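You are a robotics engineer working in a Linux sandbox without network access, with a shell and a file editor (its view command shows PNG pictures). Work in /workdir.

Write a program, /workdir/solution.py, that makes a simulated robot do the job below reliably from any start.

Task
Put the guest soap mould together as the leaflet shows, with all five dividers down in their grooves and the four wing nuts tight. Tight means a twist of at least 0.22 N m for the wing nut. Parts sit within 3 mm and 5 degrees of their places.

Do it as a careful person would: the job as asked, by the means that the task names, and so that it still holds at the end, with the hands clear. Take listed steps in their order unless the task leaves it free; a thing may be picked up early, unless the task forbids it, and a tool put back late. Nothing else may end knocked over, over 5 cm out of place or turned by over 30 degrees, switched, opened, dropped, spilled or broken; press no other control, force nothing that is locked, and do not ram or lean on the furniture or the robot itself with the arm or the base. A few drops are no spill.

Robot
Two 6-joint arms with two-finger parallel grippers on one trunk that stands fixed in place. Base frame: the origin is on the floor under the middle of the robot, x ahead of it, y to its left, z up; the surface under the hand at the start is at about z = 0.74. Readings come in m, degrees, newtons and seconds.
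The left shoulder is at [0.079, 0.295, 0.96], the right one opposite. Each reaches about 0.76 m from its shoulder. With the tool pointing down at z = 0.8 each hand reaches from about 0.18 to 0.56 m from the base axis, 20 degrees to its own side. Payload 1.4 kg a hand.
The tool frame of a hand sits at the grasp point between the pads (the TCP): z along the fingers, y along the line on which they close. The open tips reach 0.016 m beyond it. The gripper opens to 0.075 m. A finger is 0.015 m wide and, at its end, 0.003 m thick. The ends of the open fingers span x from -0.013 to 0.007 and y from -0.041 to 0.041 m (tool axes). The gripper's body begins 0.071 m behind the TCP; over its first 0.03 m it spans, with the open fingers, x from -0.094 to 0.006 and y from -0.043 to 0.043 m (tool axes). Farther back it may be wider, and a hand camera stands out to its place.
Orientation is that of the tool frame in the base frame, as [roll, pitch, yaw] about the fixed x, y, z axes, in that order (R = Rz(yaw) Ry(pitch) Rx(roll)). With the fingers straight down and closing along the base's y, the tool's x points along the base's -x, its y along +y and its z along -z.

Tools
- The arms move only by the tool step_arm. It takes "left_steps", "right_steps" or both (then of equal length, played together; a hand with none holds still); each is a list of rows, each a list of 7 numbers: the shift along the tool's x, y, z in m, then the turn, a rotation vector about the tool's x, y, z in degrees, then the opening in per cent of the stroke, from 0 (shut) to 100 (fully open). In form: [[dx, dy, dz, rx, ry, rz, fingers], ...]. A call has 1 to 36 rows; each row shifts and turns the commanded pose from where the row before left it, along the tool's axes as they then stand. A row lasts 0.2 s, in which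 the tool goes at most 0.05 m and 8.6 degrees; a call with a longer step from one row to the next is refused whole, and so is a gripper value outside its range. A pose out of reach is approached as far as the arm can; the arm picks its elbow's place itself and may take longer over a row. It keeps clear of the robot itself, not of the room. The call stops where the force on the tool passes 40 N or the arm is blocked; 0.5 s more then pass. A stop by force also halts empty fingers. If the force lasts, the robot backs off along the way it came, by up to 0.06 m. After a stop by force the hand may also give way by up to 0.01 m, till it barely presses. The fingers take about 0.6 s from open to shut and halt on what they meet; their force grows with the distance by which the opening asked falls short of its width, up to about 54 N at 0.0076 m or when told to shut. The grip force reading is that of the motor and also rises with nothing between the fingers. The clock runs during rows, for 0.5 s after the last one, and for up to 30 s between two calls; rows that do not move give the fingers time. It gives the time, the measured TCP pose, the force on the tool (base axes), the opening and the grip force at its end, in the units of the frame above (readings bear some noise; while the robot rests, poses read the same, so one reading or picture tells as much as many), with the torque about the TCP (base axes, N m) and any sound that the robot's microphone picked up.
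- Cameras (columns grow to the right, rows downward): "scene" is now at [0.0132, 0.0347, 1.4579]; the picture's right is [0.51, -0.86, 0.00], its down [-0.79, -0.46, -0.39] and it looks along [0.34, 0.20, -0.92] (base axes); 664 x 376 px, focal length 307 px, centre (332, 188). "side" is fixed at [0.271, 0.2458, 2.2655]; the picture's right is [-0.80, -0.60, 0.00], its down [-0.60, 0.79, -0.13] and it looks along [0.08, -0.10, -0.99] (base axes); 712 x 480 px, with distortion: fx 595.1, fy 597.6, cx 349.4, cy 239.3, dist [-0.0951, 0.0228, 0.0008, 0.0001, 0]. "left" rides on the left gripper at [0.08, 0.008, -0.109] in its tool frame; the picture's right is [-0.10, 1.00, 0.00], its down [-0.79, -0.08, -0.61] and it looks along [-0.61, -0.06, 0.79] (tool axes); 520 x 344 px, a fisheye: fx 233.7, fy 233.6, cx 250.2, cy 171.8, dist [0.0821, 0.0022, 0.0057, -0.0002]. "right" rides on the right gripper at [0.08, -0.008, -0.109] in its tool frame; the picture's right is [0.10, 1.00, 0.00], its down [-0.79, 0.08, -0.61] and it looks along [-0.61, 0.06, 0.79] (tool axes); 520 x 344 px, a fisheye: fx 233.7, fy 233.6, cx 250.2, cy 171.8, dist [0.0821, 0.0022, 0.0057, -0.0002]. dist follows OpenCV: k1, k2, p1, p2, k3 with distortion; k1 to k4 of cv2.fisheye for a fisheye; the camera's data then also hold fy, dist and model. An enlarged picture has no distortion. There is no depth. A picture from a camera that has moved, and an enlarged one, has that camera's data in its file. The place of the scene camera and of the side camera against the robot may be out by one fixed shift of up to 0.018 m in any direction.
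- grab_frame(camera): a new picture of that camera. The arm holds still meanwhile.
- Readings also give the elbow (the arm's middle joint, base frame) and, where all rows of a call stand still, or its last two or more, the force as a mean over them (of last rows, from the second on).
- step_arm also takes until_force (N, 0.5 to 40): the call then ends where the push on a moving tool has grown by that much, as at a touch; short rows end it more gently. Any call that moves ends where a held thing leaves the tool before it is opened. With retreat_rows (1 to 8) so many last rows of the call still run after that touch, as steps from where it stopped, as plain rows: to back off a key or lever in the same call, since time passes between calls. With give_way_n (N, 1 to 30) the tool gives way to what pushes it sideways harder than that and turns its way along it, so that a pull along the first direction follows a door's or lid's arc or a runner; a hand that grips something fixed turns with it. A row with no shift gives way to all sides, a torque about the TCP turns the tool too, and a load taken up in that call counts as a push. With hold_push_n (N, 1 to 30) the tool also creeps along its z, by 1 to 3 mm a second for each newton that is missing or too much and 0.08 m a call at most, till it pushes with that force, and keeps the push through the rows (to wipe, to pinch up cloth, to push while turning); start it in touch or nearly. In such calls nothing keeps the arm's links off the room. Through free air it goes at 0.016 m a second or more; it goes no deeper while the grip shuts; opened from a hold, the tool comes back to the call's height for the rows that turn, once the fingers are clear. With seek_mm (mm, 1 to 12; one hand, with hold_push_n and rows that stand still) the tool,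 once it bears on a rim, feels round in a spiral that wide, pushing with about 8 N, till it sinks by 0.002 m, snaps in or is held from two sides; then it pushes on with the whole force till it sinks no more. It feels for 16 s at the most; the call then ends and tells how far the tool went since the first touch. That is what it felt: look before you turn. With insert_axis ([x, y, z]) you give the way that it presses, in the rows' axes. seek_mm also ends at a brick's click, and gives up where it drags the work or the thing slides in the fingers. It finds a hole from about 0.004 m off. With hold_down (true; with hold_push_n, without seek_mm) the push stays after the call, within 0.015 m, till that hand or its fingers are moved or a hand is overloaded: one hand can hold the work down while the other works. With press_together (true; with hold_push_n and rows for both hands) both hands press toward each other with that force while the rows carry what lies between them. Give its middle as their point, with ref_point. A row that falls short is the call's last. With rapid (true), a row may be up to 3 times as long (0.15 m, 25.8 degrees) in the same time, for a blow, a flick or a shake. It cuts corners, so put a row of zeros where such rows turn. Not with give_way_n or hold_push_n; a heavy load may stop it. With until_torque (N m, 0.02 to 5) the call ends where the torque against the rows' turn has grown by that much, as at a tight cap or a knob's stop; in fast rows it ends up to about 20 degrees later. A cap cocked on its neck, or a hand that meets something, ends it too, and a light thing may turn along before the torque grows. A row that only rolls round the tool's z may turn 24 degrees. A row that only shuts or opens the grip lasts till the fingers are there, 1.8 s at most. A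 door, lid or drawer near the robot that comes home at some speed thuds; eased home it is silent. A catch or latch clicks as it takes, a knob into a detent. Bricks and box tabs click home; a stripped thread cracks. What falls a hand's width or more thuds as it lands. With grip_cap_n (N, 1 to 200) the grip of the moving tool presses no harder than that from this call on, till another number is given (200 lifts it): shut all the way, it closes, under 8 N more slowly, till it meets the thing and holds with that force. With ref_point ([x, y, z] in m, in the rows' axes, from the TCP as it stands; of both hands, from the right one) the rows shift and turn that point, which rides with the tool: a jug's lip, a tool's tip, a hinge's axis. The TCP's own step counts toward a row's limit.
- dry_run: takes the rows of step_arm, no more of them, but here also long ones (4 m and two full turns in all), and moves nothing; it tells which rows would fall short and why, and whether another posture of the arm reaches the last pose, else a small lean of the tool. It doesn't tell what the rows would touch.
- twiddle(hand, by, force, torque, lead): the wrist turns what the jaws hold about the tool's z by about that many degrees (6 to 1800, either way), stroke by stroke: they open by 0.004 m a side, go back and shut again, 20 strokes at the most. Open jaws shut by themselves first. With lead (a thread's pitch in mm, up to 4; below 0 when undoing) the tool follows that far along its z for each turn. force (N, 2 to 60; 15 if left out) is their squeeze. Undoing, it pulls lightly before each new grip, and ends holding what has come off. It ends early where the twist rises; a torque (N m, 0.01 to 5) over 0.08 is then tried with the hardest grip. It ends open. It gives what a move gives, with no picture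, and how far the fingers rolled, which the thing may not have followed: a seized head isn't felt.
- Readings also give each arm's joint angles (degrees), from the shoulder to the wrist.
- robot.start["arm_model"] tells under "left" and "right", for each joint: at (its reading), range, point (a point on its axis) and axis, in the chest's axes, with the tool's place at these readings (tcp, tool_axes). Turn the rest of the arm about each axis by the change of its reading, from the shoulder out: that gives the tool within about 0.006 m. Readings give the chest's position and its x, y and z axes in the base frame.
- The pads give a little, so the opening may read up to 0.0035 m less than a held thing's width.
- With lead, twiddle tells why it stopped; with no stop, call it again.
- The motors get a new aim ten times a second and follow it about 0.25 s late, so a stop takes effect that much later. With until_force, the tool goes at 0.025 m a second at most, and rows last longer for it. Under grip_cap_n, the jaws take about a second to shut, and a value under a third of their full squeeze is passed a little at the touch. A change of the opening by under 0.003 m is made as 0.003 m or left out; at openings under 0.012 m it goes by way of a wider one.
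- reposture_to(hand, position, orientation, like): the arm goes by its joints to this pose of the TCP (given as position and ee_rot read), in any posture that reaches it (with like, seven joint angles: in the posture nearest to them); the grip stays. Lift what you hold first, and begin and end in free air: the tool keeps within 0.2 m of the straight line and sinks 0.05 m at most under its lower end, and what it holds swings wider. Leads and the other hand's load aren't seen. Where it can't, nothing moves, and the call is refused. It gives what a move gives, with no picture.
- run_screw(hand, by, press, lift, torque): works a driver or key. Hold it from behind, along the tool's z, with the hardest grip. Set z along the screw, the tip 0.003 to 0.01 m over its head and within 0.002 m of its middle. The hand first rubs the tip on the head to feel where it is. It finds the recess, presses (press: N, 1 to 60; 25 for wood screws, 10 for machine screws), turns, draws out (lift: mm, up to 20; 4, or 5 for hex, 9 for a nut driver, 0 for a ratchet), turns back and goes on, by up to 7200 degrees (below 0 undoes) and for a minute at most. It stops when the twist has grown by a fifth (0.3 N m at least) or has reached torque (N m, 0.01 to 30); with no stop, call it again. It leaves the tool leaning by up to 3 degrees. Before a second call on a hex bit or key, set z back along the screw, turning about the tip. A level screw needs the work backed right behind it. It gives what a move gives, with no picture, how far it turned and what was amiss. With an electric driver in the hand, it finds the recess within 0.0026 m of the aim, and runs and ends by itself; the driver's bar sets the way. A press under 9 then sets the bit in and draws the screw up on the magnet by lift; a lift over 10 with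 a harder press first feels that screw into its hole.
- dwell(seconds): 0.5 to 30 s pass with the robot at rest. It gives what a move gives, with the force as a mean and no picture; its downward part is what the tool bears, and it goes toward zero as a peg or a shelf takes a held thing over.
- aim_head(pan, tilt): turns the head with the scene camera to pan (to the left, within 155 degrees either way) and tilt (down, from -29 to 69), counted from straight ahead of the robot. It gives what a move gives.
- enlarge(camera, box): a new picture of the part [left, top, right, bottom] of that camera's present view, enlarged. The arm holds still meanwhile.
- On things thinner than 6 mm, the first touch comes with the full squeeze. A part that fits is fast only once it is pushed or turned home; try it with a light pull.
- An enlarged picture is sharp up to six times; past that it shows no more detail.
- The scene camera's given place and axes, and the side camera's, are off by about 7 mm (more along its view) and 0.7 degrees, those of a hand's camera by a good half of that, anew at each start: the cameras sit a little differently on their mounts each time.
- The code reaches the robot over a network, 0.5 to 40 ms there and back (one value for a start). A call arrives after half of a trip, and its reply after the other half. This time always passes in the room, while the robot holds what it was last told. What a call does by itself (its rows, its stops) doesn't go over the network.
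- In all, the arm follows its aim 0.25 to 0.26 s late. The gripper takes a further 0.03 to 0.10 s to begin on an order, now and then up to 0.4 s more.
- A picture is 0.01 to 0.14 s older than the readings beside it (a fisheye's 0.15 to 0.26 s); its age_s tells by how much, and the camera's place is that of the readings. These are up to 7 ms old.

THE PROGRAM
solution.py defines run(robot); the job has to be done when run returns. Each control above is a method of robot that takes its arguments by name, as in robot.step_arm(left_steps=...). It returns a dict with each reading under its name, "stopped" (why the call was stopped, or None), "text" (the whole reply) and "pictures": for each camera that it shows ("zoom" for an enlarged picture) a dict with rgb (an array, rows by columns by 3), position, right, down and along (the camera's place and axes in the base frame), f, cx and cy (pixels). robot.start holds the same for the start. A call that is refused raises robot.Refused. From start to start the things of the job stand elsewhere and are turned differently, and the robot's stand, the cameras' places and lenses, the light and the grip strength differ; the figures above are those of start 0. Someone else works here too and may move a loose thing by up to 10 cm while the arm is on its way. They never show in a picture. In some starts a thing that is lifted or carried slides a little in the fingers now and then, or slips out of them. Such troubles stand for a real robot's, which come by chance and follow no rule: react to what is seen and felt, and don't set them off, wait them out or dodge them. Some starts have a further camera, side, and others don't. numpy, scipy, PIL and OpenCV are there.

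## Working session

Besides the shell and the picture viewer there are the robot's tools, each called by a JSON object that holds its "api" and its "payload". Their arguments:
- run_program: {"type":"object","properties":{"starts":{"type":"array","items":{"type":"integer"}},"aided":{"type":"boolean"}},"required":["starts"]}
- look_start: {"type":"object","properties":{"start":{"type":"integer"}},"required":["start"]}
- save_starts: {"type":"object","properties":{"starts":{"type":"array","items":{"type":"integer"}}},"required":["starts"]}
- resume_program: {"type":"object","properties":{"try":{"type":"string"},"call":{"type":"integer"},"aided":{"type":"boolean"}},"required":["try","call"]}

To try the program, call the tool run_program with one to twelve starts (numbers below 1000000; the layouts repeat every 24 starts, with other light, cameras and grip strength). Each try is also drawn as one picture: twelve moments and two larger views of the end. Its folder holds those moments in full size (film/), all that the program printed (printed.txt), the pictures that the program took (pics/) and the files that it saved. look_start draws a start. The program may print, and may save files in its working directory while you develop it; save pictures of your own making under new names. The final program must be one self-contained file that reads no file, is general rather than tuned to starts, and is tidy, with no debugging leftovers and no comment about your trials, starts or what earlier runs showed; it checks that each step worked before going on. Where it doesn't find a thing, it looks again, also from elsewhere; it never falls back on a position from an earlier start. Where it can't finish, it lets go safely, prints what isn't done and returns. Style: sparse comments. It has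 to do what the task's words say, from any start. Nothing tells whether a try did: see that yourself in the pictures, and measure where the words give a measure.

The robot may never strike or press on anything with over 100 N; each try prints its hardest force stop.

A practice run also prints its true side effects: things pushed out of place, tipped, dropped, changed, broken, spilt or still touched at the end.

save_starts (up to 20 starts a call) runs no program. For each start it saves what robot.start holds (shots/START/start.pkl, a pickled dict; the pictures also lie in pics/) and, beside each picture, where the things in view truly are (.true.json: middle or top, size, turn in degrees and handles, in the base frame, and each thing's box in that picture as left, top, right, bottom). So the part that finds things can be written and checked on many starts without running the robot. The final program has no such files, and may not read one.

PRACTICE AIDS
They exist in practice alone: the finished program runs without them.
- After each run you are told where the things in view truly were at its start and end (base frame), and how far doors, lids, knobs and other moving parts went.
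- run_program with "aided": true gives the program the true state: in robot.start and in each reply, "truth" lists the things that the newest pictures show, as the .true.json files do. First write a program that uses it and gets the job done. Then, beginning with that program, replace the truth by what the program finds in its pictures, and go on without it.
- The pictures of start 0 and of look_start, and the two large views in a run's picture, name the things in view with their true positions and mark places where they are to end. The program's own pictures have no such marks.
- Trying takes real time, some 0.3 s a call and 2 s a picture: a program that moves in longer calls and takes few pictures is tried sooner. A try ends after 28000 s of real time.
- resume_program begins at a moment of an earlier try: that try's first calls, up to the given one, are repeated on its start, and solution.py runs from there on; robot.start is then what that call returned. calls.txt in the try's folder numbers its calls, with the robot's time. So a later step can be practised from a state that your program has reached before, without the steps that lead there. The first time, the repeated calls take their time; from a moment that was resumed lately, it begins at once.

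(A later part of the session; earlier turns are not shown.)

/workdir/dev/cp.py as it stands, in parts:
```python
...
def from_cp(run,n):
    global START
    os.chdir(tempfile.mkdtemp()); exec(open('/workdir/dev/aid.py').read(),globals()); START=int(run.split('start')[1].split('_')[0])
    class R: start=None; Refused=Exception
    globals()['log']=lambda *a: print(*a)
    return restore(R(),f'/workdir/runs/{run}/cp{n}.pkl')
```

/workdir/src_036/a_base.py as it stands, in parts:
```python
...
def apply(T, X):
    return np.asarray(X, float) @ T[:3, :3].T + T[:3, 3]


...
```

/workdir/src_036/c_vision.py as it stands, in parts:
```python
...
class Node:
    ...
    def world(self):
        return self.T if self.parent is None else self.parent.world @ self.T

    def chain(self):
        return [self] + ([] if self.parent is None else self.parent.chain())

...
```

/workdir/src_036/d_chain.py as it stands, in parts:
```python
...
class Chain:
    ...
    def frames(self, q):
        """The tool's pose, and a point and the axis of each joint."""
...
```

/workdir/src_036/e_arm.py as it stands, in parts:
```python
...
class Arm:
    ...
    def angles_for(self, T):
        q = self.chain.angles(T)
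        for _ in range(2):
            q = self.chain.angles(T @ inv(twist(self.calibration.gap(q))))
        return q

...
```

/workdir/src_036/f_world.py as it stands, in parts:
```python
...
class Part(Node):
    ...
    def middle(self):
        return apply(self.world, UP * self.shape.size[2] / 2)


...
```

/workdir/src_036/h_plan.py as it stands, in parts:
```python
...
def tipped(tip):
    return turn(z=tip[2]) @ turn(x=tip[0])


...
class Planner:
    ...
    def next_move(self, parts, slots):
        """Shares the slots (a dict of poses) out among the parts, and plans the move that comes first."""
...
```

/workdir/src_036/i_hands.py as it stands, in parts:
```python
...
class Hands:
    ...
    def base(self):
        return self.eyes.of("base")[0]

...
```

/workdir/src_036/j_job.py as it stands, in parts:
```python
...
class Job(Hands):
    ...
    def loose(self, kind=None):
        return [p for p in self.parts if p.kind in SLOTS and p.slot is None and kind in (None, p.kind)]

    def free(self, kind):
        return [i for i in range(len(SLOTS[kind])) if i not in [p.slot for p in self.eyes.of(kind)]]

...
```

```bash
cd /workdir && cat src/h_plan.py; grep -n "MOVE" runs/036_start75/log.txt | tail -9 | cut -c1-120
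```

```text
# ---------------------------------------------------------------- planning

def lattice(solid, spacing=9 * MM):
    """Points on the faces of a solid with eight corners."""
    X = solid.corners.reshape(2, 2, 2, 3)
    for _ in range(3):
        X = np.moveaxis(np.linspace(X[0], X[1], 2 + int(np.linalg.norm(X[1] - X[0], axis=-1).max() / spacing)), 0, 2)
    X[1:-1, 1:-1, 1:-1] = np.nan
    return X[np.isfinite(X[..., 0])]


@lru_cache(None)
def hand_skin(opening):
    lens = unit(lattice(box(-1, 1, -1, 1, -1, 1), 0.45)) * 0.022 + (0.08, 0, -0.109)
    points = [lens + (0, y, 0) for y in (-0.008, 0.008)] + [lattice(box(-0.094, 0.006, -0.045, 0.045, -0.069, -0.068))]
    points += [lattice(box(-0.09, 0.03, -0.045, 0.045, -0.2, -0.11), 0.03)]
    points += [lattice(solid) + (0, side * opening / 2, 0) for side in (-1, 1) for solid in FINGERS[side].solids[:3]]
    points = np.vstack(points)
    return points[np.unique((points / 0.005).round(), axis=0, return_index=True)[1]]


def spread(T, points):
    return points @ T[..., :3, :3].swapaxes(-1, -2) + T[..., None, :3, 3]


class Ground:
    """The height of everything that the hand must keep clear of."""

    def __init__(self, clutter, parts):
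        height = np.full(clutter.shape, TABLE, np.float32)
        for X in sorted((apply(p.world, s.corners) for p in parts for s in p.shape.solids), key=lambda X: X[:, 2].max()):
            paint(height, X, X[:, 2].max())
        self.heights = {0: np.maximum(height, clutter)}

    def gap(self, T, points, margin):
        if margin not in self.heights:
            self.heights[margin] = cv2.dilate(self.heights[0], disc(margin))
        X = spread(T, points)
        return (X[..., 2] - lookup(self.heights[margin], X)).min(-1)

    def crowding(self, T, points):
        return np.where(self.gap(T, points, 2 * MM) < 0, np.inf, sum(0.6 * (self.gap(T, points, m * MM) < 0) for m in (6, 12)))


def grips(thickness, opening, alongs, heights, leans, yaws=(0, 180)):
    return [(thickness, opening, along, max(height, 1.6 + 5 * abs(np.sin(lean * DEG))), lean, yaw)
            for along, height, lean, yaw in product(alongs, heights, leans, yaws) if height == max(heights) or -30 < lean < 10]


def both_ways(*offsets):
    return sorted({k * x for x in offsets for k in (1, -1)})


def tipped(tip):
    return turn(z=tip[2]) @ turn(x=tip[0])


class Grasps:
    """Tool poses in a part's frame: the fingertips at `along` toward the camera's side and at `height`, leaning by `lean`.

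    Where the hand cannot be set square, the closing jaws tip or swivel the part by one of `tips`.
    """

    def __init__(self, rows, tips=(), swivels=(), tall=0, fussy=1.0):
        self.poses = np.array([turn(z=yaw * DEG) @ shift(-along * MM, 0, height * MM) @ DOWN @ turn(y=lean * DEG) @ shift(z=-TIP)
                               for _, _, along, height, lean, yaw in rows])
        thickness, opening, self.along, height, self.lean, _ = np.array(rows).T
        self.thickness, self.openings, self.tall = thickness * MM, opening * MM, tall * MM
        self.tips = np.array([(a, 0, b) for a in both_ways(0, *tips) for b in both_ways(0, *swivels)]) * DEG
        self.costs = fussy * (((self.along - 8) / 45) ** 2 + ((self.lean + 8) / 25) ** 2 + (height - height.min()) / 18)

    def opening(self, which, tip=(0, 0, 0)):
        return np.round(self.openings[which] + 1.8 * self.tall * np.sin(abs(tip[0])), 3)


LEANS = (15, 0, -10, -18, -26, -34, -42)
STEEP = (0, -12, -20, -28, -36, -42, -48)
GRASPS = dict(long=Grasps(grips(18, 30, both_ways(0, 18, 35, 55, 72), (12, 20), LEANS), (10, 20), tall=42),
              short=Grasps(grips(12, 24, both_ways(0, 12, 32, 46), (13, 22), LEANS), (10, 20, 28, 34), tall=42),
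              yellow=Grasps(grips(3.2, 15, both_ways(14, 26, 58, 70), (24, 33), LEANS)),
              blue=Grasps(grips(3.2, 15, both_ways(0, 7, 36, 44, 52), (28, 34), LEANS)),
              bar=Grasps(grips(30, 42, both_ways(0, 10, 38, 52, 70), [2], LEANS), (10, 20), tall=15),
              on_edge=Grasps(grips(15, 27, both_ways(0, 20, 45, 65), (14, 20), LEANS), (10, 20), tall=30),
              nut=Grasps(grips(14.6, 33, [0], [0], STEEP) + grips(3.4, 22, [12.5], [9], STEEP) + grips(34, 48, [-1], [6], (0, -15), (90, 270))
                         + grips(34, 48, [-5], [6], (-28, -38, -46), (90, 270)), (10, 20), (18, 34), 18),
              stud=Grasps(grips(6, 24, [0], [0], (0, -15, -28, -38), range(0, 360, 20)), fussy=0.3))

STUDS = [np.array([x, y, STUD_TOP]) for x in (-STUD_X, STUD_X) for y in (-STUD_Y, STUD_Y)]
SLOTS = dict(long=[flat(0, -STUD_Y, 0, PLATE), flat(0, STUD_Y, np.pi, PLATE)],
             short=[flat(k * END_X, 0, k * np.pi / 2, PLATE) for k in (-1, 1)],
             yellow=[flat(0, k * CELL_Y, 0, PLATE) for k in (-1, 1)],
             blue=[flat(k * CELL_X, 0, np.pi / 2, PLATE) for k in (0, -1, 1)],
             bar=[flat(k * STUD_X, 0, np.pi / 2, PLATE + WALL_H) for k in (-1, 1)],
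             nut=[flat(x, y, 0, PLATE + WALL_H + BAR_H) for x, y, _ in STUDS])
ENTRY = dict(long=STUD_TOP - PLATE, short=WALL_H, yellow=WALL_H, blue=SHAPES["yellow"].size[2],
             bar=STUD_TOP - PLATE - WALL_H, nut=STUD_TOP - PLATE - WALL_H - BAR_H)
TOPPLE = dict(on_edge=shift(y=-0.018) @ turn(x=-38 * DEG) @ shift(y=-BAR_H / 2))
SIGHT = np.linspace((0.012, 0, -0.01), (0.08, 0, -0.125), 20)
RELAY = 3.0


def approaches(kind):
    """For each way round that a part may sit in its slot, the poses that the arm must manage with it."""
    above = shift(z=ENTRY[kind] + 0.012)
    if kind == "nut":
        return np.array([[above @ turn(z=a * DEG)] + [turn(z=(a - b) * DEG) for b in range(0, 181, 45)] for a in range(0, 180, 12)])
    return np.array([[turn(z=a), above @ turn(z=a)] for a in ((0,) if kind in WALLS else (0, np.pi))])


def flats(x, y, yaw):
    T = np.tile(np.eye(4), np.shape(x) + (1, 1))
    T[..., 0, 0] = T[..., 1, 1] = np.cos(yaw)
    T[..., 1, 0], T[..., 0, 1] = np.sin(yaw), -np.sin(yaw)
    T[..., 0, 3], T[..., 1, 3], T[..., 2, 3] = x, y, TABLE
    return T


def outline(kind):
    corners = np.c_[rectangle(*SHAPES[kind].size[:2]), [0.001] * 4]
    return np.vstack([np.linspace(p, q, 1 + int(np.linalg.norm(q - p) / 0.012), False) for p, q in zip(corners, np.roll(corners, -1, 0))])


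class Move:
    """One arm takes a part with a grasp, tipped if need be, and sets it down at a pose."""

    def __init__(self, cost, part, arm, grasp, tip, goal, slot=None):
        self.cost, self.part, self.arm, self.grasp, self.tip, self.goal, self.slot = cost, part, arm, grasp, tip, goal, slot
        self.origin, self.tries = part.world, 0


class Planner:
    def __init__(self, arms, survey):
        self.arms, self.survey, self.parts = arms, survey, survey.parts
        self.failures = {kind: np.zeros((2, len(grasps.costs))) for kind, grasps in GRASPS.items()}
        self.hemmed_in = set()

    def ground(self, *without, also=()):
        return Ground(self.survey.clutter, [p for p in self.parts if p not in without] + list(also))

    def discourage(self, move):
        """Makes grasps like that of a move that failed a little dearer."""
        grasps = GRASPS[move.part.kind]
        alike = (grasps.along == grasps.along[move.grasp]) * 0.3 + (grasps.lean == grasps.lean[move.grasp]) * 0.3
        self.failures[move.part.kind][self.arms.index(move.arm)] += 0.2 + alike

    def stances(self, kind, poses, ground=None, tip=(0, 0, 0), which=slice(None), dip=0.0):
        """Costs by arm, case and grasp of holding a part at all the poses of a case."""
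        T = poses[..., None, :, :, :] @ GRASPS[kind].poses[which, None]
        costs = np.array([arm.effort(T).max(-1) for arm in self.arms])
        if dip:
            costs = np.maximum(costs, [arm.effort(T[..., -1, :, :] @ shift(z=0.02) @ turn(y=dip)) for arm in self.arms])
        if ground:
            openings = GRASPS[kind].opening(which, tip)
            for opening in set(openings):
                ok = np.isfinite(costs).any(0) & (openings == opening)
                costs[:, ok] += ground.crowding(T[ok][:, slice(None) if kind == "nut" else slice(1)], hand_skin(opening)).max(-1)
                if kind == "nut":
                    costs[:, ok] += 1.5 * (ground.gap(T[ok][:, 0], SIGHT, 2 * MM) < 0)
        return costs

    def descents(self, part, ground, tip, which=slice(None)):
        T = part.world @ tipped(tip)
        return self.stances(part.kind, np.array([T, shift(z=0.025) @ T]), ground, tip, which)

    def pick_cost(self, move):
        return self.descents(move.part, self.ground(move.part), move.tip, [move.grasp])[self.arms.index(move.arm), 0]

    def picks(self, part, ground):
        """Costs by arm and grasp of taking the part from where it is, and by how much it must be tipped."""
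        grasps, costs = GRASPS[part.kind], []
        for tip in grasps.tips:
            extra = abs(tip[0]) / (8 * DEG) + tip.any() + np.where(grasps.thickness < 5 * MM, abs(tip[2]) / (30 * DEG), np.inf if tip[2] else 0)
            costs.append(self.descents(part, ground, tip) + extra)
        return np.min(costs, 0) + 0.3 * grasps.costs + self.failures[part.kind], grasps.tips[np.argmin(costs, 0)]

    def fittings(self, kind, slots, ground=None):
        """Costs by arm, slot, way round and grasp of putting a part into slots."""
        grasps = GRASPS[kind]
        which = np.flatnonzero((grasps.lean > -35) & ((grasps.along == 0) | (kind != "nut")))
        poses = slots[..., None, None, :, :] @ approaches(kind)
        costs = np.full((2,) + poses.shape[:-3] + grasps.costs.shape, np.inf)
        costs[..., which] = self.stances(kind, poses, ground, which=which, dip=7 * DEG * (kind in ("short", *DIVIDERS))) + grasps.costs[which]
        return costs

    def options(self, kind, picks, fittings):
        """The cost of each slot for a part, directly or by way of the table."""
        direct = (picks.reshape((2,) + (1,) * (fittings.ndim - 2) + (-1,)) + fittings).min((0, -1, -2))
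        return direct if kind in DIVIDERS else np.minimum(direct, picks.min() + fittings.min((0, -1, -2)) + RELAY)

    def next_move(self, parts, slots):
        """Shares the slots (a dict of poses) out among the parts, and plans the move that comes first."""
        kind, names = parts[0].kind, list(slots)
        picks = [self.picks(part, self.ground(part)) for part in parts]
        fittings = self.fittings(kind, np.array([slots[name] for name in names]), self.ground(*[p for p in parts if p.propped]))
        table = np.minimum([self.options(kind, costs, fittings) for costs, _ in picks], 99)
        for i, j in sorted(zip(*linear_sum_assignment(table)), key=lambda pair: table[pair]):
            total = picks[i][0][:, None] + fittings[:, j]
            a, way, g = np.unravel_index(total.argmin(), total.shape)
            direct = Move(total.min(), parts[i], self.arms[a], g, picks[i][1][a, g], slots[names[j]] @ approaches(kind)[way, int(kind == "nut")], names[j])
            moves = [direct] if direct.cost <= table[i, j] + 1e-6 or kind in DIVIDERS else [direct, self.relay(parts[i], fittings[:, j].min(1))]
            best = min(moves, key=lambda move: move.cost)
            if not np.isfinite(best.cost) and kind not in DIVIDERS and np.isfinite(fittings[:, j].min()) and picks[i][0].min() > 1.5:
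                best = self.relay(parts[i])
            if np.isfinite(best.cost):
                return best
        raise Stuck(f"no way to bring a {parts[0].shape.name} to its place")

    def retightening(self, nut):
        fittings = self.fittings("nut", nut.parent.world @ SLOTS["nut"][nut.slot], self.ground(nut))
        a, way, g = np.unravel_index(fittings.argmin(), fittings.shape)
        if not np.isfinite(fittings.min()):
            raise Stuck("a wing nut on its stud is out of reach")
        return Move(fittings.min(), nut, self.arms[a], g, None, nut.parent.world @ SLOTS["nut"][nut.slot] @ approaches("nut")[way, 1], nut.slot)

    def spots(self, kind, ground, corridor, margin):
        """The free places on the table, and a cost for being near its edge or near other things."""
        inland, rim, step = depth_inside(self.survey.table), outline(kind), margin + MM
        x, y, yaw = np.meshgrid(np.arange(0.2, 0.62, step), np.arange(-0.55, 0.7, step), np.arange(0, 360, 15 + 15 * (kind == "nut")) * DEG)
        spots = flats(*(v[lookup(inland, np.stack([x, y], -1)) > 0.016 + margin] for v in (x, y, yaw)))
        spots = spots[ground.gap(spots, rim[::5], margin) > 0]
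        spots = spots[(ground.gap(spots, rim, margin) > 0) & (lookup(inland, spread(spots, rim)).min(-1) > margin - CELL)]
        if corridor is not None:
            spots = spots[~lookup(cv2.dilate(corridor, disc(margin)), spread(spots, rim)).any(-1)]
        return spots, 0.7 * (ground.gap(spots, rim, 0.028) < 0) + 20 * np.maximum(0.06 - lookup(inland, spots[:, :3, 3]), 0)

    def relay(self, part, onward=None, corridor=None, coming=(), begun=None, margin=0.014):
        """Plans a move to a free spot from which the part can be taken with a grasp that is cheap in `onward`."""
        kind, ground = part.kind, self.ground(part, also=coming)
        picks, tips = self.picks(part, self.ground(part))
        if begun:
            picks = np.full_like(picks, np.inf)
            picks[self.arms.index(begun.arm), begun.grasp] = 0
        if onward is None:
            onward = np.tile(2 * GRASPS[kind].costs, (2, 1))
        spots, extra = self.spots("bar" if kind in TOPPLE else kind, ground, corridor, margin)
        extra += 2 * np.linalg.norm(spots[:, :2, 3] - part.middle[:2], axis=1) + RELAY + 0.5 * part.relays
        if kind not in WALLS:
            frail = np.zeros_like(self.survey.table)
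            for wall in [p for p in self.parts if p.kind in (*WALLS, *DIVIDERS) and p.slot is None]:
                paint(frail, apply(wall.world, wall.shape.hull.corners), 1)
            frail = cv2.dilate(frail, disc(0.3 * part.shape.size[0]))
            extra += 8 * part.shape.size[0] / 0.172 * lookup(frail, np.linspace(part.middle, spots[:, :3, 3], 12)).mean(0)
        spots = spots @ TOPPLE.get(kind, np.eye(4))
        legs = [(costs, np.unique(np.argsort(costs, 1)[:, :14])) for costs in (picks, onward + 0.3 * GRASPS[kind].costs + self.failures[kind])]

        def judge(spots, ground):
            cases = np.stack([spots, shift(z=0.03) @ spots], 1) if ground else spots[:, None]
            return [self.stances(kind, cases, ground, which=which) + costs[:, None, which] for costs, which in legs]

        order = np.argsort(extra)
        order = np.r_[order[:3000], order[3000::1 + len(order) // 3000]]
        batches = np.array_split(order, 1 + len(order) // 1000)
        bound = extra[order] + np.concatenate([sum(leg.min((0, 2)) for leg in judge(spots[batch], None)) for batch in batches])
        order, bound = order[np.argsort(bound)], np.sort(bound)
        best = Move(np.inf, part, None, 0, None, None)
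        for i in range(0, min(len(order), 1500), 60):
            if not bound[i] < best.cost - 1:
                break
            batch = order[i:i + 60]
            there, back = judge(spots[batch], ground)
            total = extra[batch] + there.min((0, 2)) + back.min((0, 2))
            k = total.argmin()
            a, g = np.unravel_index(there[:, k].argmin(), there[:, k].shape)
            if total[k] < best.cost:
                best = Move(total[k], part, self.arms[a], legs[0][1][g], tips[a, legs[0][1][g]], spots[batch[k]])
        if best.arm is None and margin > 0.008 and np.isfinite(picks.min()):
            return self.relay(part, onward, corridor, coming, begun, 0.008)
        return best

    def vantages(self, spot):
        """Three poses of one hand, well above everything, from which it sees a spot from other sides than the head."""
        ground, options = self.ground(), {arm: [] for arm in self.arms}
        for arm, yaw, lean in product(self.arms, range(0, 360, 12), (36, 24, 12, 0, -12)):
            T = turn(z=yaw * DEG) @ DOWN @ turn(y=lean * DEG)
            camera = T @ arm.camera.T
            sight = camera[:3, :3] @ unit(np.array([0, -0.12, 1]))
            distance = (spot[2] - TABLE - 0.16 - camera[2, 3]) / sight[2]
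            T[:3, 3] = spot - distance * sight - camera[:3, 3]
            if distance < 0.42 and arm.effort(T) < 1.2 and ground.gap(T, hand_skin(STROKE), 0.014) > 0.02:
                options[arm].append((sight, T))
        arm = max(self.arms, key=lambda arm: len(options[arm]))
        chosen = [(unit(spot - self.survey.camera.T[:3, 3]), None)]
        for _ in range(min(3, len(options[arm]))):
            chosen.append(min(options[arm], key=lambda option: max(option[0] @ sight for sight, _ in chosen) + 0.3 * option[0][2]))
        return [(arm, T) for _, T in sorted(chosen[1:], key=lambda option: arm.chain.angles(option[1])[5])]

    def convenience(self, places, todo, ground=None):
        """What the rest of the job would cost with the base at each of these places."""
        if len(places) > 60:
            return np.concatenate([self.convenience(places[i:i + 60], todo, ground) for i in range(0, len(places), 60)])
        total = np.zeros(len(places))
        for kind, (picks, slots) in sorted(todo.items(), key=lambda item: item[0] != "nut"):
            ok = np.isfinite(total)
            fittings = self.fittings(kind, places[ok, None] @ np.array([SLOTS[kind][i] for i in slots]), ground)
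            if kind in ("nut", "bar") or not picks:
                total[ok] += fittings.min((0, -1, -2)).sum(-1)
            else:
                table = np.array([self.options(kind, costs, fittings) for costs in picks])
                total[ok] += (table.min(0).sum(-1) + table.min(-1).sum(0)) / 2 * (1.5 if kind in DIVIDERS else 1)
        return total

    def corridor(self, base, place):
        mask = np.zeros(self.survey.table.shape, np.uint8)
        paint(mask, np.vstack([apply(T, base.shape.solids[0].corners) for T in (base.world, place)]), 1)
        return cv2.dilate(mask, disc(0.016 if np.any(place != base.world) else CELL))

    def in_the_way(self, corridor, parts):
        return [p for p in parts if lookup(corridor, apply(p.world, p.shape.rows[::3, :3])).any()]

    def choose_place(self, base, loose, slots):
        """The best place for the base, which may be where it stands."""
        todo = {kind: ([c for c in (self.picks(p, self.ground(*loose))[0] for p in loose if p.kind == kind) if np.isfinite(c.min())], free)
                for kind, free in slots.items() if free}
        mobile = [p for p in self.parts if p is base or p.parent is base or (p in loose and p.parent is None)]
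        fixed = self.ground(*mobile)
        inland, rim = depth_inside(self.survey.table), outline("base")
        (x, y), yaw = base.world[:2, 3], yaw_of(base.world)
        steps = np.meshgrid(np.arange(-0.3, 0.065, 0.01), np.arange(-0.16, 0.17, 0.02), np.arange(-20, 21, 10) * DEG)
        dx, dy, dyaw = (v.ravel() for v in steps)
        places = flats(x + dx, y + dy, yaw + dyaw)
        ok = lookup(inland, spread(places, rim)).min(-1) > 0.012
        for t in (0.35, 0.7, 1):
            ok &= fixed.gap(flats(x + t * dx, y + t * dy, yaw + t * dyaw), rim, 0.02 if t == 1 else 0.01) > 0
        places, moving = places[ok], (2 + 8 * np.hypot(dx, 2 * dy) + np.abs(dyaw) / (15 * DEG))[ok]
        nuts = {"nut": ([], slots["nut"] or [0])}
        costs = moving + self.convenience(places, nuts)
        order = np.argsort(costs)[:500]
        for error in (shift(0.012, 0.008), shift(0.012, -0.008)):
            risk = 2 * np.isinf(self.convenience(error @ places[order], nuts))
            moving[order] += risk
            costs[order] += risk
        order = np.argsort(costs)[:300]
        order = order[np.argsort(moving[order] + self.convenience(places[order], todo))[:100]]
        for i in order:
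            blocking = self.in_the_way(self.corridor(base, places[i]), loose)
            moving[i] += sum(5 if p in self.hemmed_in else 1.5 if p.kind in WALLS else 0.8 for p in blocking)
        boxed_in = [p for p in loose if p.parent is None and not p.propped and not np.isfinite(self.picks(p, self.ground(p))[0].min())]
        best = (np.inf, base.world)
        for cost, place in [(0, base.world)] + [(moving[i], places[i]) for i in order]:
            if cost + self.convenience(place[None], todo)[0] < best[0] - 0.3:
                later = dict(todo)
                for kind in set(DIVIDERS) & set(todo):
                    later[kind] = [self.picks(p, self.ground(*mobile, *loose, also=[Node(place, MOULD)]))[0] for p in loose if p.kind == kind], slots[kind]
                cost += sum(min(self.picks(p, self.ground(*mobile, also=[Node(place, MOULD)]))[0].min(), 25) for p in boxed_in)
                best = min(best, (cost + self.convenience(place[None], later, fixed)[0], place), key=lambda b: b[0])
        return best[1]

    def clearing(self, base, place, loose):
        """A move that clears the base's way, or fetches a part that the mould would box in."""
        corridor = self.corridor(base, place)
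        for part in loose:
            mould = [Node(place, base.shape if part.kind == "long" else MOULD)]
            if part.parent is None:
                now, later = (self.picks(part, ground)[0].min() for ground in (self.ground(part), self.ground(part, base, also=mould)))
                if later > now + RELAY or self.in_the_way(corridor, [part]):
                    move = self.relay(part, self.fittings(part.kind, place @ np.array(SLOTS[part.kind])).min((1, 2)), corridor, mould)
                    if np.isfinite(move.cost):
                        return move
                    self.hemmed_in.add(part)
        return None

    def next_drag(self, base, place, slack):
        """A few pulls at studs are thought through, with the base pivoting like a trailer; the first is returned."""
        ground, blocked = self.ground(base), self.ground(base, *[p for p in self.parts if p.parent is base])
        inland, rim = depth_inside(self.survey.table), outline("base")
        studs = np.array(STUDS)
        around = lookup(ground.heights[0], apply(base.world, studs)) - TABLE
        studs[:, 2] = np.maximum(STUD_TOP - 0.018, around + 0.003)
        bare = studs[around < STUD_TOP - 0.008]
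        margin = 0.006 if blocked.gap(base.world, rim, 0.008) > 0 else 0.0

        def remaining(T):
            return np.linalg.norm(apply(T, studs) - apply(place, studs), axis=1).mean()

        beam, best = [(0.0, base.world, None)], (remaining(base.world) - slack, None)
        for _ in range(4):
            grown = []
            for spent, T, first in beam:
                for stud in bare:
                    start, way = apply(T, stud), apply(place, stud) - apply(T, stud)
                    for angle, length in product((0, 0.45, -0.45), {min(v, 1.1 * np.linalg.norm(way)) for v in (0.025, 0.05, 0.09)}):
                        pull = rot(angle * UP) @ unit(way) * length
                        if length < 0.007 or unit(pull) @ unit((start - T[:3, 3]) * (1, 1, 0)) < -0.1:
                            continue
                        path = dragged(T, stud, pull)
                        if blocked.gap(path, rim, margin).min() < 0 or lookup(inland, spread(path, rim)).min() < 0.004:
                            continue
                        ends = np.array([pose(p=start), pose(p=start + pull), pose(p=start + 0.03 * UP)])
                        costs = self.stances("stud", ends, None if first else ground) + GRASPS["stud"].costs
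                        a, g = np.unravel_index(costs.argmin(), costs.shape)
                        if np.isfinite(costs.min()):
                            grown.append((spent + 0.005 + 0.002 * costs.min(), path[-1], first or (self.arms[a], stud, g, pull)))
            beam = sorted(grown, key=lambda b: b[0] + remaining(b[1]))[:10]
            if beam and beam[0][0] + remaining(beam[0][1]) < best[0]:
                best = beam[0][0] + remaining(beam[0][1]), beam[0][2]
        return best[1]


def dragged(T, stud, pull, gyration=0.14, steps=5):
    """The poses of the base while a stud is pulled along a straight line."""
    centre, yaw, path = T[:2, 3].copy(), yaw_of(T), []
    for _ in range(steps):
        lever = np.cross(UP, rot(yaw * UP) @ stud)[:2]
        force = np.linalg.solve(np.eye(2) + np.outer(lever, lever) / gyration ** 2, pull[:2] / steps)
        centre, yaw = centre + force, yaw + lever @ force / gyration ** 2
        path.append((*centre, yaw))
    return flats(*np.transpose(path))
403:1481  475 MOVE bar>0 l c0.7 dx0 l-10
425:1548  499 MOVE bar>1 l c0.7 dx0 l-10
447:1623  522 MOVE nut>1 r c0.8 dx0 l0
465:1717  553 MOVE nut>3 l c0.8 dx0 l0
523:1996  616 MOVE nut>2 l c1.7 dx0 l-28
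581:2249  681 MOVE nut>0 l c2.3 dx0 l-28
638:2515  744 MOVE nut>1 r c2.4 dx0 l0
657:2589  774 MOVE nut RELAY l c4.0 dx-1 l0
677:2656  797 MOVE nut>1 l c0.7 dx0 l-12
```

```bash
cd /workdir && cat dev/cp.py; ls runs/036_start75 | grep -v fit | head -40 | tr '\n' ' '; sed -n '529,541p' runs/036_start75/calls.txt | cut -c1-300; grep -n "PLATFORM\|0.166\|0.852" src/*.py
```

```text
import os,tempfile,sys
def from_cp(run,n):
    global START
    os.chdir(tempfile.mkdtemp()); exec(open('/workdir/dev/aid.py').read(),globals()); START=int(run.split('start')[1].split('_')[0])
    class R: start=None; Refused=Exception
    globals()['log']=lambda *a: print(*a)
    return restore(R(),f'/workdir/runs/{run}/cp{n}.pkl')
calls.txt cp109.pkl cp12.pkl cp122.pkl cp135.pkl cp148.pkl cp161.pkl cp174.pkl cp203.pkl cp230.pkl cp254.pkl cp278.pkl cp309.pkl cp336.pkl cp365.pkl cp392.pkl cp475.pkl cp499.pkl cp522.pkl cp55.pkl cp553.pkl cp616.pkl cp681.pkl cp73.pkl cp744.pkl cp774.pkl cp797.pkl cp95.pkl film film.png log.txt pics printed.txt solution.py study009.pkl study012.pkl study017.pkl study032.pkl study037.pkl study042.pkl 529 1013.1 s step_arm
530 1014.0 s step_arm
531 1016.6 s step_arm
532 1016.7 s grab_frame
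533 1016.7 s enlarge
534 1019.5 s step_arm
535 1020.5 s step_arm
536 1021.5 s step_arm
537 1022.9 s step_arm
538 1024.9 s step_arm
539 1033.6 s step_arm
540 1034.3 s reposture_to
541 1035.7 s step_arm
```

```bash
cd /workdir && cat src/i_hands.py
```

```text
# ---------------------------------------------------------------- handling

SLIDE = 7 * MM


def parked(arm):
    return np.array([75 * np.sign(arm.chain.root[1]), 0, 83, 97, 0, 0]) * DEG


class Hands:
    def __init__(self, robot):
        self.robot = robot
        self.arms = [Arm(robot, hand) for hand in HANDS]
        self.eyes = Eyes(robot, self.arms)
        self.parts = self.eyes.parts
        self.survey = Survey(self.eyes)
        self.planner = Planner(self.arms, self.survey)
        self.working, self.thread, self.calibrated = None, None, []

    @property
    def base(self):
        return self.eyes.of("base")[0]

    def route(self, arm, goal):
        """Poses that lead to the goal, no higher than it takes to clear everything on the way."""
        ground = self.planner.ground(arm.held)
        body = hand_skin(round(max(arm.width, arm.opening), 3))
        if arm.held:
            body = np.vstack([body, apply(arm.held.T @ shift(z=-SLIDE), lattice(arm.held.shape.block(), 0.015))])
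        inland, best = depth_inside(self.survey.table), (np.inf, None)
        for radii in ((0, 1), (0.26, 0.46), (0.26, 0.40), (0.3, 0.34)):
            stops = []
            for T in (arm.tool.T, goal):
                out = (T[:3, 3] - arm.chain.root) * (1, 1, 0)
                stops.append(pose(p=unit(out) * np.clip(np.linalg.norm(out), *radii) - out) @ T)
            knots = [arm.angles_for(T) for T in (arm.tool.T, *stops, goal)]
            path = [knots[0]]
            for a, b in zip(knots, knots[1:]):
                path += list(np.linspace(a, b, 1 + int(np.ceil(2.5 * arm.strides(a, b, 0.6) - 0.01)))[1:])
            poses, read = np.array([(arm.true_pose(q), arm.chain.pose(q)) for q in path]).swapaxes(0, 1)
            lift = np.maximum(0.014 - ground.gap(poses, body, 0.014), 0)
            lift = np.array([lift[max(i - 2, 0):i + 3].max() for i in range(len(lift))])
            lift = np.minimum(np.maximum.accumulate(lift), np.maximum.accumulate(lift[::-1])[::-1])
            poses[:, 2, 3] += lift
            read[:, 2, 3] += lift
            q, spare = arm.chain.solve(read)
            strain = np.maximum(arm.chain.limits[:, 0] - q, q - np.minimum(arm.chain.limits[:, 1], FOLDED + 5 * DEG)).max() + 3 * DEG
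            cost = lift.max() + 0.0003 * len(path) + 4 * max(-spare.min(), 0) + 2 * max(strain, 0)
            cost += 0.002 * np.sum(lookup(inland, poses[:, :3, 3]) < 0.015) * bool(arm.held)
            best = min(best, (cost, poses), key=lambda b: b[0])
        if best[0] > 0.3:
            raise Trouble("the way is blocked")
        return best[1]

    def travel(self, arm, goal):
        poses = self.route(arm, goal)
        arm.along([poses[0]], 0.012, list(poses[2:-1:2]) + [poses[-1]], [goal])
        arm.trim(goal, 0.35)

    def park(self):
        if self.working:
            self.travel(self.working, self.working.true_pose(parked(self.working)))
        self.working = None

    def use(self, arm):
        if self.working is not arm:
            self.park()
            self.working = arm
        if arm not in self.calibrated:
            self.calibrate(arm)
            self.calibrated.append(arm)

    def calibrate(self, arm):
        """Looks at the fingertips and the table from a few postures."""
        toward = self.base.world[:2, 3] - arm.chain.root[:2]
        mounted = seen = 0
        arm.opening = STROKE
        for swing, twist_, lean in ((-5, 0, -15), (10, 45, 0), (-15, -45, 0), (20, 0, 0), (0, 20, -25), (-30, 0, 0)):
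            angle = np.arctan2(toward[1], toward[0]) + swing * DEG * np.sign(arm.chain.root[1]) * -1
            spot = arm.chain.root[:2] + 0.39 * np.array([np.cos(angle), np.sin(angle)])
            self.travel(arm, flat(*spot, angle + twist_ * DEG, TABLE + 0.16) @ DOWN @ turn(y=lean * DEG))
            mounted = mounted or self.eyes.calibrate_mount(arm)
            if mounted:
                self.eyes.fit(arm, self.eyes.view(arm), {p: level(p, DISTURBED * 0.5) for p in self.parts if p.parent is None}, (6, 4, 2, 1))
                seen += 1
            if seen == 3:
                return
        if not seen:
            raise Trouble(f"the {arm.hand} camera does not show the fingertips")

    def spot(self, arm, part, wide):
        """Looks at a part on the table or in the rack from close by."""
        view = self.eyes.view(arm, [part.middle] * (part.kind == "nut"))
        root = part.parent or part
        if part.kind == "nut":
            self.eyes.fit(arm, view)
            angles, span, step = (range(-90, 90, 6), 0.012, MM) if wide else (range(-8, 9, 2), 0.003, 0.5 * MM)
            for _ in range(1 + wide):
                score = search(view, part, self.parts, [turn(z=a * DEG) for a in angles], grid(span, span, 0, step), step)
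                log("  search %.2f" % score)
                if score > 0.4:
                    break
                span *= 2.5
            fit = self.eyes.fit(arm, view, reaches=(1, 0.5))
        elif wide:
            fit = self.eyes.fit(arm, view, {root: 0.5 * FALLEN if root.propped else level(root, DISTURBED)}, (8, 5, 3, 2, 1, 0.5))
        else:
            fit = self.eyes.fit(arm, view, reaches=(3, 2, 1, 0.5))
        if wide or self.eyes.shows(view, part):
            self.eyes.confirm(arm, fit, part)
        return view

    def hunt(self, spot):
        """Looks for a fallen bar from several sides with a hand camera."""
        views = [self.survey.view]
        for arm, T in self.planner.vantages(spot):
            self.use(arm)
            arm.opening = STROKE
            self.travel(arm, T)
            view = self.eyes.view(arm)
            self.eyes.fit(arm, view)
            views.append(View(frozen(arm.camera), view.pictures, map(frozen, view.hiding)))
        dump(self, views, spot)  # dev
        T = locate(SHAPES["bar"], views, self.parts, spot)
        if T is not None:
            middle = T @ shift(z=BAR_H / 2)
            forms = [Part(kind, middle @ turn(x=roll * DEG) @ shift(z=-SHAPES[kind].size[2] / 2))
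                     for kind, roll in (("bar", 0), ("bar", 180), ("on_edge", 90), ("on_edge", 270))]
            part = min(forms, key=lambda p: min(self.planner.picks(p, self.planner.ground())[0].min() + RELAY * (p.kind != "bar"), 20) - p.T[2, 2])
            if part.T[2, 2] > np.cos(4 * DEG) and part.T[2, 3] < TABLE + 2.5 * MM:
                part.T = flat(*part.T[:2, 3], yaw_of(part.T))
            log("HUNTED", part.kind, part.middle * 1000, part.T[2, :3], true_error(self, part))
            self.parts.append(part)
        return T is not None

    def reach(self, arm, T, within):
        arm.glide(T, 0.006)
        arm.trim(T, 0.35)
        e = arm.error(T)  # dev
        arm.settle(T, within, 2)
        log("   reach", e / U, arm.error(T) / U, arm.force)
        return np.all(np.abs(arm.error(T)) < 2 * within)

    def take(self, move):
        """Picks a part up, unless a close look shows that it lies otherwise than the move was planned for."""
        part, arm, grasps = move.part, move.arm, GRASPS[move.part.kind]
        self.use(arm)
        grip = tipped(move.tip) @ grasps.poses[move.grasp]
        rise = part.shape.size[2] - apply(grasps.poses[move.grasp], TIP * UP)[2]
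        arm.opening = max(grasps.opening(move.grasp, move.tip), 0.04)
        self.travel(arm, part.world @ shift(z=rise + 0.03) @ grip)
        planned, cost = part.world, self.planner.pick_cost(move)
        view = self.spot(arm, part, True)
        if part.kind in WALLS and groove_side(view, part, self.parts) < -0.25:
            part.T = part.T @ turn(z=np.pi)
            return
        if np.any(np.abs(untwist(inv(planned) @ part.world)) > sigmas(3, 3, 3, 3, 3, 3)) and self.planner.pick_cost(move) > cost + 1.3:
            log("  REPLAN", untwist(inv(planned) @ part.world) / U, cost, self.planner.pick_cost(move))
            return
        arm.opening = grasps.opening(move.grasp, move.tip)
        self.reach(arm, part.world @ shift(z=rise + 0.007) @ grip, sigmas(3, 2.5, 4, 1.5, 1.5, 1.5))
        self.spot(arm, part, False)
        if not self.reach(arm, part.world @ grip, sigmas(2, 1.5, 1.2 if part.kind in ("nut", "bar") else 3.5, 1.5, 1.5, 1.5)):
            raise Lost(f"the fingers do not get round the {part.shape.name}")
        off = untwist(inv(part.world @ grip) @ arm.tool.T) * (1, 0, 1, 0, 1, 0)
        arm.jaws(0)
        log("took", part.kind, off / U, "width", arm.width, arm.reply[arm.hand + "_grip_force"])
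        thickness = grasps.thickness[move.grasp]
        if not max(thickness - 5 * MM, MM) < arm.width < thickness + 2.5 * MM:
            raise Lost(f"the fingers missed the {part.shape.name}")
        move.origin = part.world
        part.parent, part.T, arm.held, arm.grasped = arm.tool, inv(grasps.poses[move.grasp] @ twist(off)), part, arm.width
        if part.kind in DIVIDERS:
            part.T = part.T @ shift(z=1.5 * MM)
            view = self.close_up(arm)
            search(view, part, [part], turns_about(0.04 * UP, (0, 1, 0), np.arange(-2, 2.1, 0.5)), grid(3 * MM, 0, 0, 0.25 * MM), 0.4 * MM, (0, -1), 0.05, 0.03)
            Fit([view], [part], {part: sigmas(1.5, 0.3, 0.2, 0.4, 1.2, 0.5)}, reaches=(1, 0.5))
            log("  reference", untwist(grasps.poses[move.grasp] @ twist(off) @ part.T) / U)
        part.gripped = part.T
        arm.glide(shift(z=0.02) @ arm.tool.T, 0.005)

    def let_go(self, move, parent=None):
        move.arm.held = None
        move.part.attach(parent)
        move.arm.jaws(GRASPS[move.part.kind].opening(move.grasp))

    def close_up(self, arm):
        """A view with the held part's near end enlarged."""
        part = arm.held
        near = np.sign(apply(inv(part.T), arm.camera.T[:3, 3])[0]) * min(part.shape.size[0] / 2 - 0.01, 0.08)
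        return self.eyes.view(arm, [part.middle if part.kind == "nut" else apply(part.world, (near, 0, 0))])

    def study(self, arm):
        """Looks at the part in the hand, which may have slid, together with what lies below it."""
        part, view = arm.held, self.close_up(arm)
        before, pivot = part.T, apply(inv(part.T), 0.6 * TIP * UP)
        if part.kind != "nut":
            shifts = grid(4 * MM, 0, 12 * MM, MM) - 9 * MM * UP
            search(view, part, [part], turns_about(pivot, (0, 1, 0), range(-24, 25, 2)), shifts, MM, (0, -1), 0.25, 0.08, (8, 1, 1))
        elif self.eyes.shows(view, part):
            search(view, part, [part], turns_about(pivot, (0, 1, 0), range(-18, 19, 3)), grid(2 * MM, 0, 4 * MM) - 3 * MM * UP, reluctance=0.1)
        slid = untwist(inv(before) @ part.T)
        if np.any(np.abs(slid) > sigmas(4.5, 9, 2.6, 9, 3.5, 9)):
            log("  SLID", slid / U)
            part.gripped = part.T
        else:
            part.T = before
        expected = part.gripped @ twist(untwist(inv(part.gripped) @ part.T) * (1, 0, 1, 0, 1, 0))
        fit = self.eyes.fit(arm, view, {part: (sigmas(2, 0.3, 1.0, 0.4, 1.5, 0.5), expected)}, (3, 2, 1, 0.5))
        log("  study", slid[::2] / U[::2], "across %.2f/%d" % fit.support(part, across=True))
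        return fit

    def face(self, move):
        """Studies the held part over the mould; makes sure that the mould is there and that the grip is still good."""
        self.eyes.confirm(move.arm, self.study(move.arm), self.base)
        part = move.part
        depth = part.shape.size[2] - apply(inv(part.T), TIP * UP)[2]
        pivoted = np.linalg.norm(untwist(GRASPS[part.kind].poses[move.grasp] @ part.T)[3:])
        if part.kind not in DIVIDERS and (depth < dict(bar=4, nut=12).get(part.kind, 9) * MM or pivoted > 14 * DEG):
            move.tries = np.inf
            raise Trouble(f"the {part.shape.name} has slid too far in the fingers")

    def set_down(self, move):
        arm, part = move.arm, move.part
        self.travel(arm, shift(z=0.02) @ move.goal @ inv(part.T))
        self.study(arm)
        self.reach(arm, shift(z=0.006) @ move.goal @ inv(part.T), sigmas(3, 3, 3, 1, 1, 2))
        arm.glide(shift(z=-0.003) @ move.goal @ inv(part.T), 0.003)
        arm.wait()
        log("set down", untwist(inv(move.goal) @ part.world) / U)
        self.let_go(move)
        part.relays += 1
        part.T, part.lost = flat(*part.T[:2, 3], yaw_of(part.T)), part.kind in TOPPLE
        arm.glide(pose(p=move.goal[:3, 2] * (part.shape.size[2] + 0.01)) @ arm.tool.T, 0.008)

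    def drag(self, arm, stud, grasp, pull):
        """Pulls the base by a stud, and tells whether it came along."""
        self.use(arm)
        grip = GRASPS["stud"].poses[grasp]

        def at(z=0.0):
            return pose(p=apply(self.base.world, stud) + z * UP) @ grip

        arm.opening = 0.04
        self.travel(arm, at(0.04))
        self.spot(arm, self.base, True)
        arm.opening = GRASPS["stud"].opening(grasp)
        self.reach(arm, at(0.024), sigmas(2, 2, 3, 2, 2, 2))
        self.reach(arm, at(), sigmas(1.5, 2, 3, 2, 2, 2))
        arm.jaws(0)
        if arm.width < 2 * MM:
            raise Lost("the fingers missed the stud")
        start, before = arm.tool.T, apply(self.base.T, stud)
        arm.glide(pose(p=pull + 0.008 * unit(pull)) @ start, 0.006)
        arm.wait()
        log("dragged", pull / MM, (arm.tool.T - start)[:3, 3] / MM, "width", arm.width, "force", arm.force)
        arm.shake(arm.tool.T, 1.2)
        self.base.T = dragged(self.base.T, stud, (arm.tool.T - start)[:3, 3])[-1]
        expected = self.base.T  # dev
        arm.jaws(GRASPS["stud"].opening(grasp))
        arm.glide(shift(z=0.045) @ arm.tool.T)
        view = self.eyes.view(arm)
        search(view, self.base, self.parts, turns_about(stud, UP, range(-16, 17)), grid(0.008, 0.008, 0, 2 * MM), 2 * MM)
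        self.eyes.confirm(arm, self.eyes.fit(arm, view, {self.base: level(self.base, DISTURBED)}), self.base)
        log("   base off model", untwist(inv(expected) @ self.base.T) / U)
        return (apply(self.base.T, stud) - before) @ pull > 0.3 * pull @ pull

    def insert(self, move):
        arm, part = move.arm, move.part
        mating = Mating(self.eyes, move)
        self.travel(arm, mating.hover())
        for attempt in range(4):
            arm.shake(mating.hover())
            arm.trim(mating.hover(), 0.7)
            self.face(move)
            if mating.enter(attempt):
                break
            mating.withdraw()
        else:
            raise Trouble(f"the {part.shape.name} does not go in")
        part.slot, part.nominal = move.slot, SLOTS[part.kind][move.slot] @ mating.way
        self.let_go(move, self.base)
        part.T = seat = inv(self.base.world) @ mating.seat()
        arm.glide(shift(z=0.045) @ arm.tool.T, 0.008)
        view = self.eyes.view(arm)
        self.eyes.fit(arm, view, {part: sigmas(1, 1, 2, 1, 1, 0.5)})
        search(view, part, self.parts, turns_about((0, 0, 0), (0, 1, 0), range(-14, 15)), grid(0, 0, 0.014, MM) + 0.012 * UP, MM, (0,), 0.25, 0.07)
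        fit = self.eyes.fit(arm, view, {part: sigmas(1, 1, 2, 1, 1, 0.5)}, (2, 1, 0.5))
        ends = apply(inv(seat) @ part.T, np.outer((-0.5, 0.5), (mating.length, 0, 0)))
        log("  placed", part.kind, untwist(inv(part.nominal) @ part.T) / U, ends[:, 2] / MM, "%.2f/%d" % fit.support(part), "across %.2f/%d" % fit.support(part, across=True))
        part.done = ends[:, 2].max() < 4.5 * MM and fit.support(part)[0] > 0.4
        if not part.done:
            part.slot = None
            part.attach(None)

    def start_nut(self, move):
        arm, nut, thread = move.arm, move.part, self.thread
        self.travel(arm, thread.aim(14))
        for attempt in range(4):
            arm.shake(thread.aim(12))
            arm.trim(thread.aim(12), 0.7)
            self.face(move)
            try:
                if thread.start(attempt):
                    nut.slot = move.slot
                    return thread.swing_back(True)
            except Lost:
                nut.slot, nut.lost = move.slot, False
                thread.release()
                raise
        raise Trouble("the wing nut does not take on its stud")

    def return_to_nut(self, move):
        arm, nut, thread = move.arm, move.part, self.thread
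        self.use(arm)
        arm.opening = Threading.OPEN
        self.travel(arm, thread.around(35))
        if not thread.inspect():
            nut.slot, nut.lost = None, True
            nut.attach(None)
            raise Lost("the wing nut is not on its stud")
        arm.glide(thread.around(), 0.006)
        thread.line_up()

    def screw(self, move):
        """Starts the nut in the hand, or takes up one that is on its stud already, and runs it down until it is tight."""
        arm = move.arm
        thread = self.thread = Threading(self.eyes, move)
        if arm.held:
            self.start_nut(move)
        else:
            self.return_to_nut(move)
        for stroke in range(20):
            if thread.stroke():
                break
            thread.swing_back(stroke % 4 == 3)
        else:
            raise Trouble("the wing nut does not come tight")
        thread.release()
        arm.wait(3)
        arm.glide(shift(z=0.035) @ arm.tool.T, 0.008)
        thread.inspect()
        if thread.height > Threading.SEATED + 3:
            raise Trouble("the wing nut is stuck above the bar")
        move.part.done = True
```

```bash
cd /workdir && grep -n "trunk\|TRUNK\|robot itself\|ROBOT\|0\.17\|0\.86" src/*.py | cut -c1-200; cat > /tmp/x.py <<'E'
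exec(open('/workdir/dev/cp.py').read())
for n in (522,744):
    j=from_cp('036_start75',n)
    kind='nut'
    m=j.planner.next_move(j.loose(kind), {i: j.base.world @ SLOTS[kind][i] for i in j.free(kind)})
    T=m.part.world@tipped(m.tip)@GRASPS['nut'].poses[m.grasp]
    print(m.arm.hand, m.part.middle.round(3), T.round(2), (m.arm.angles_for(T)/DEG).round(1))
    q=m.arm.angles_for(T); P=m.arm.chain.frames(q)[1]; print(P.round(3)); print('cam',apply(T,(0.08,0,-0.109)).round(3), apply(T,(-0.094,0,-0.07)).round(3))
E
python3 /tmp/x.py 2>&1 | tail -40
```

```text
src/e_arm.py:7:PLAY = np.array([0.17, 0.03, 0.03, 0.03, 0.08, 0.06]) * DEG
src/h_plan.py:244:            extra += 8 * part.shape.size[0] / 0.172 * lookup(frail, np.linspace(part.middle, spots[:, :3, 3], 12)).mean(0)
src/h_plan.py:320:        steps = np.meshgrid(np.arange(-0.3, 0.065, 0.01), np.arange(-0.16, 0.17, 0.02), np.arange(-20, 21, 10) * DEG)
right [ 0.29 -0.02  0.75] [[ 0.94 -0.34 -0.    0.29]
 [-0.34 -0.94 -0.   -0.02]
 [ 0.    0.   -1.    0.76]
 [ 0.    0.    0.    1.  ]] [  59.1   33.1  103.7   44.5   -2.3 -104.2]
[[ 0.06 -0.3   0.96]
 [ 0.07 -0.28  0.96]
 [ 0.14 -0.16  1.18]
 [ 0.23 -0.01  1.  ]
 [ 0.23 -0.01  0.92]
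 [ 0.23 -0.01  0.92]]
cam [ 0.36 -0.04  0.87] [0.2  0.01 0.83]
right [ 0.29 -0.02  0.75] [[ 0.94 -0.34  0.    0.29]
 [-0.34 -0.94  0.   -0.02]
 [ 0.    0.   -1.    0.76]
 [ 0.    0.    0.    1.  ]] [  59.2   33.2  103.4   44.7   -2.3 -103.8]
[[ 0.06 -0.3   0.96]
 [ 0.07 -0.28  0.96]
 [ 0.14 -0.16  1.18]
 [ 0.23 -0.01  1.  ]
 [ 0.23 -0.01  0.92]
 [ 0.23 -0.01  0.92]]
cam [ 0.36 -0.04  0.87] [0.2  0.01 0.83]
```

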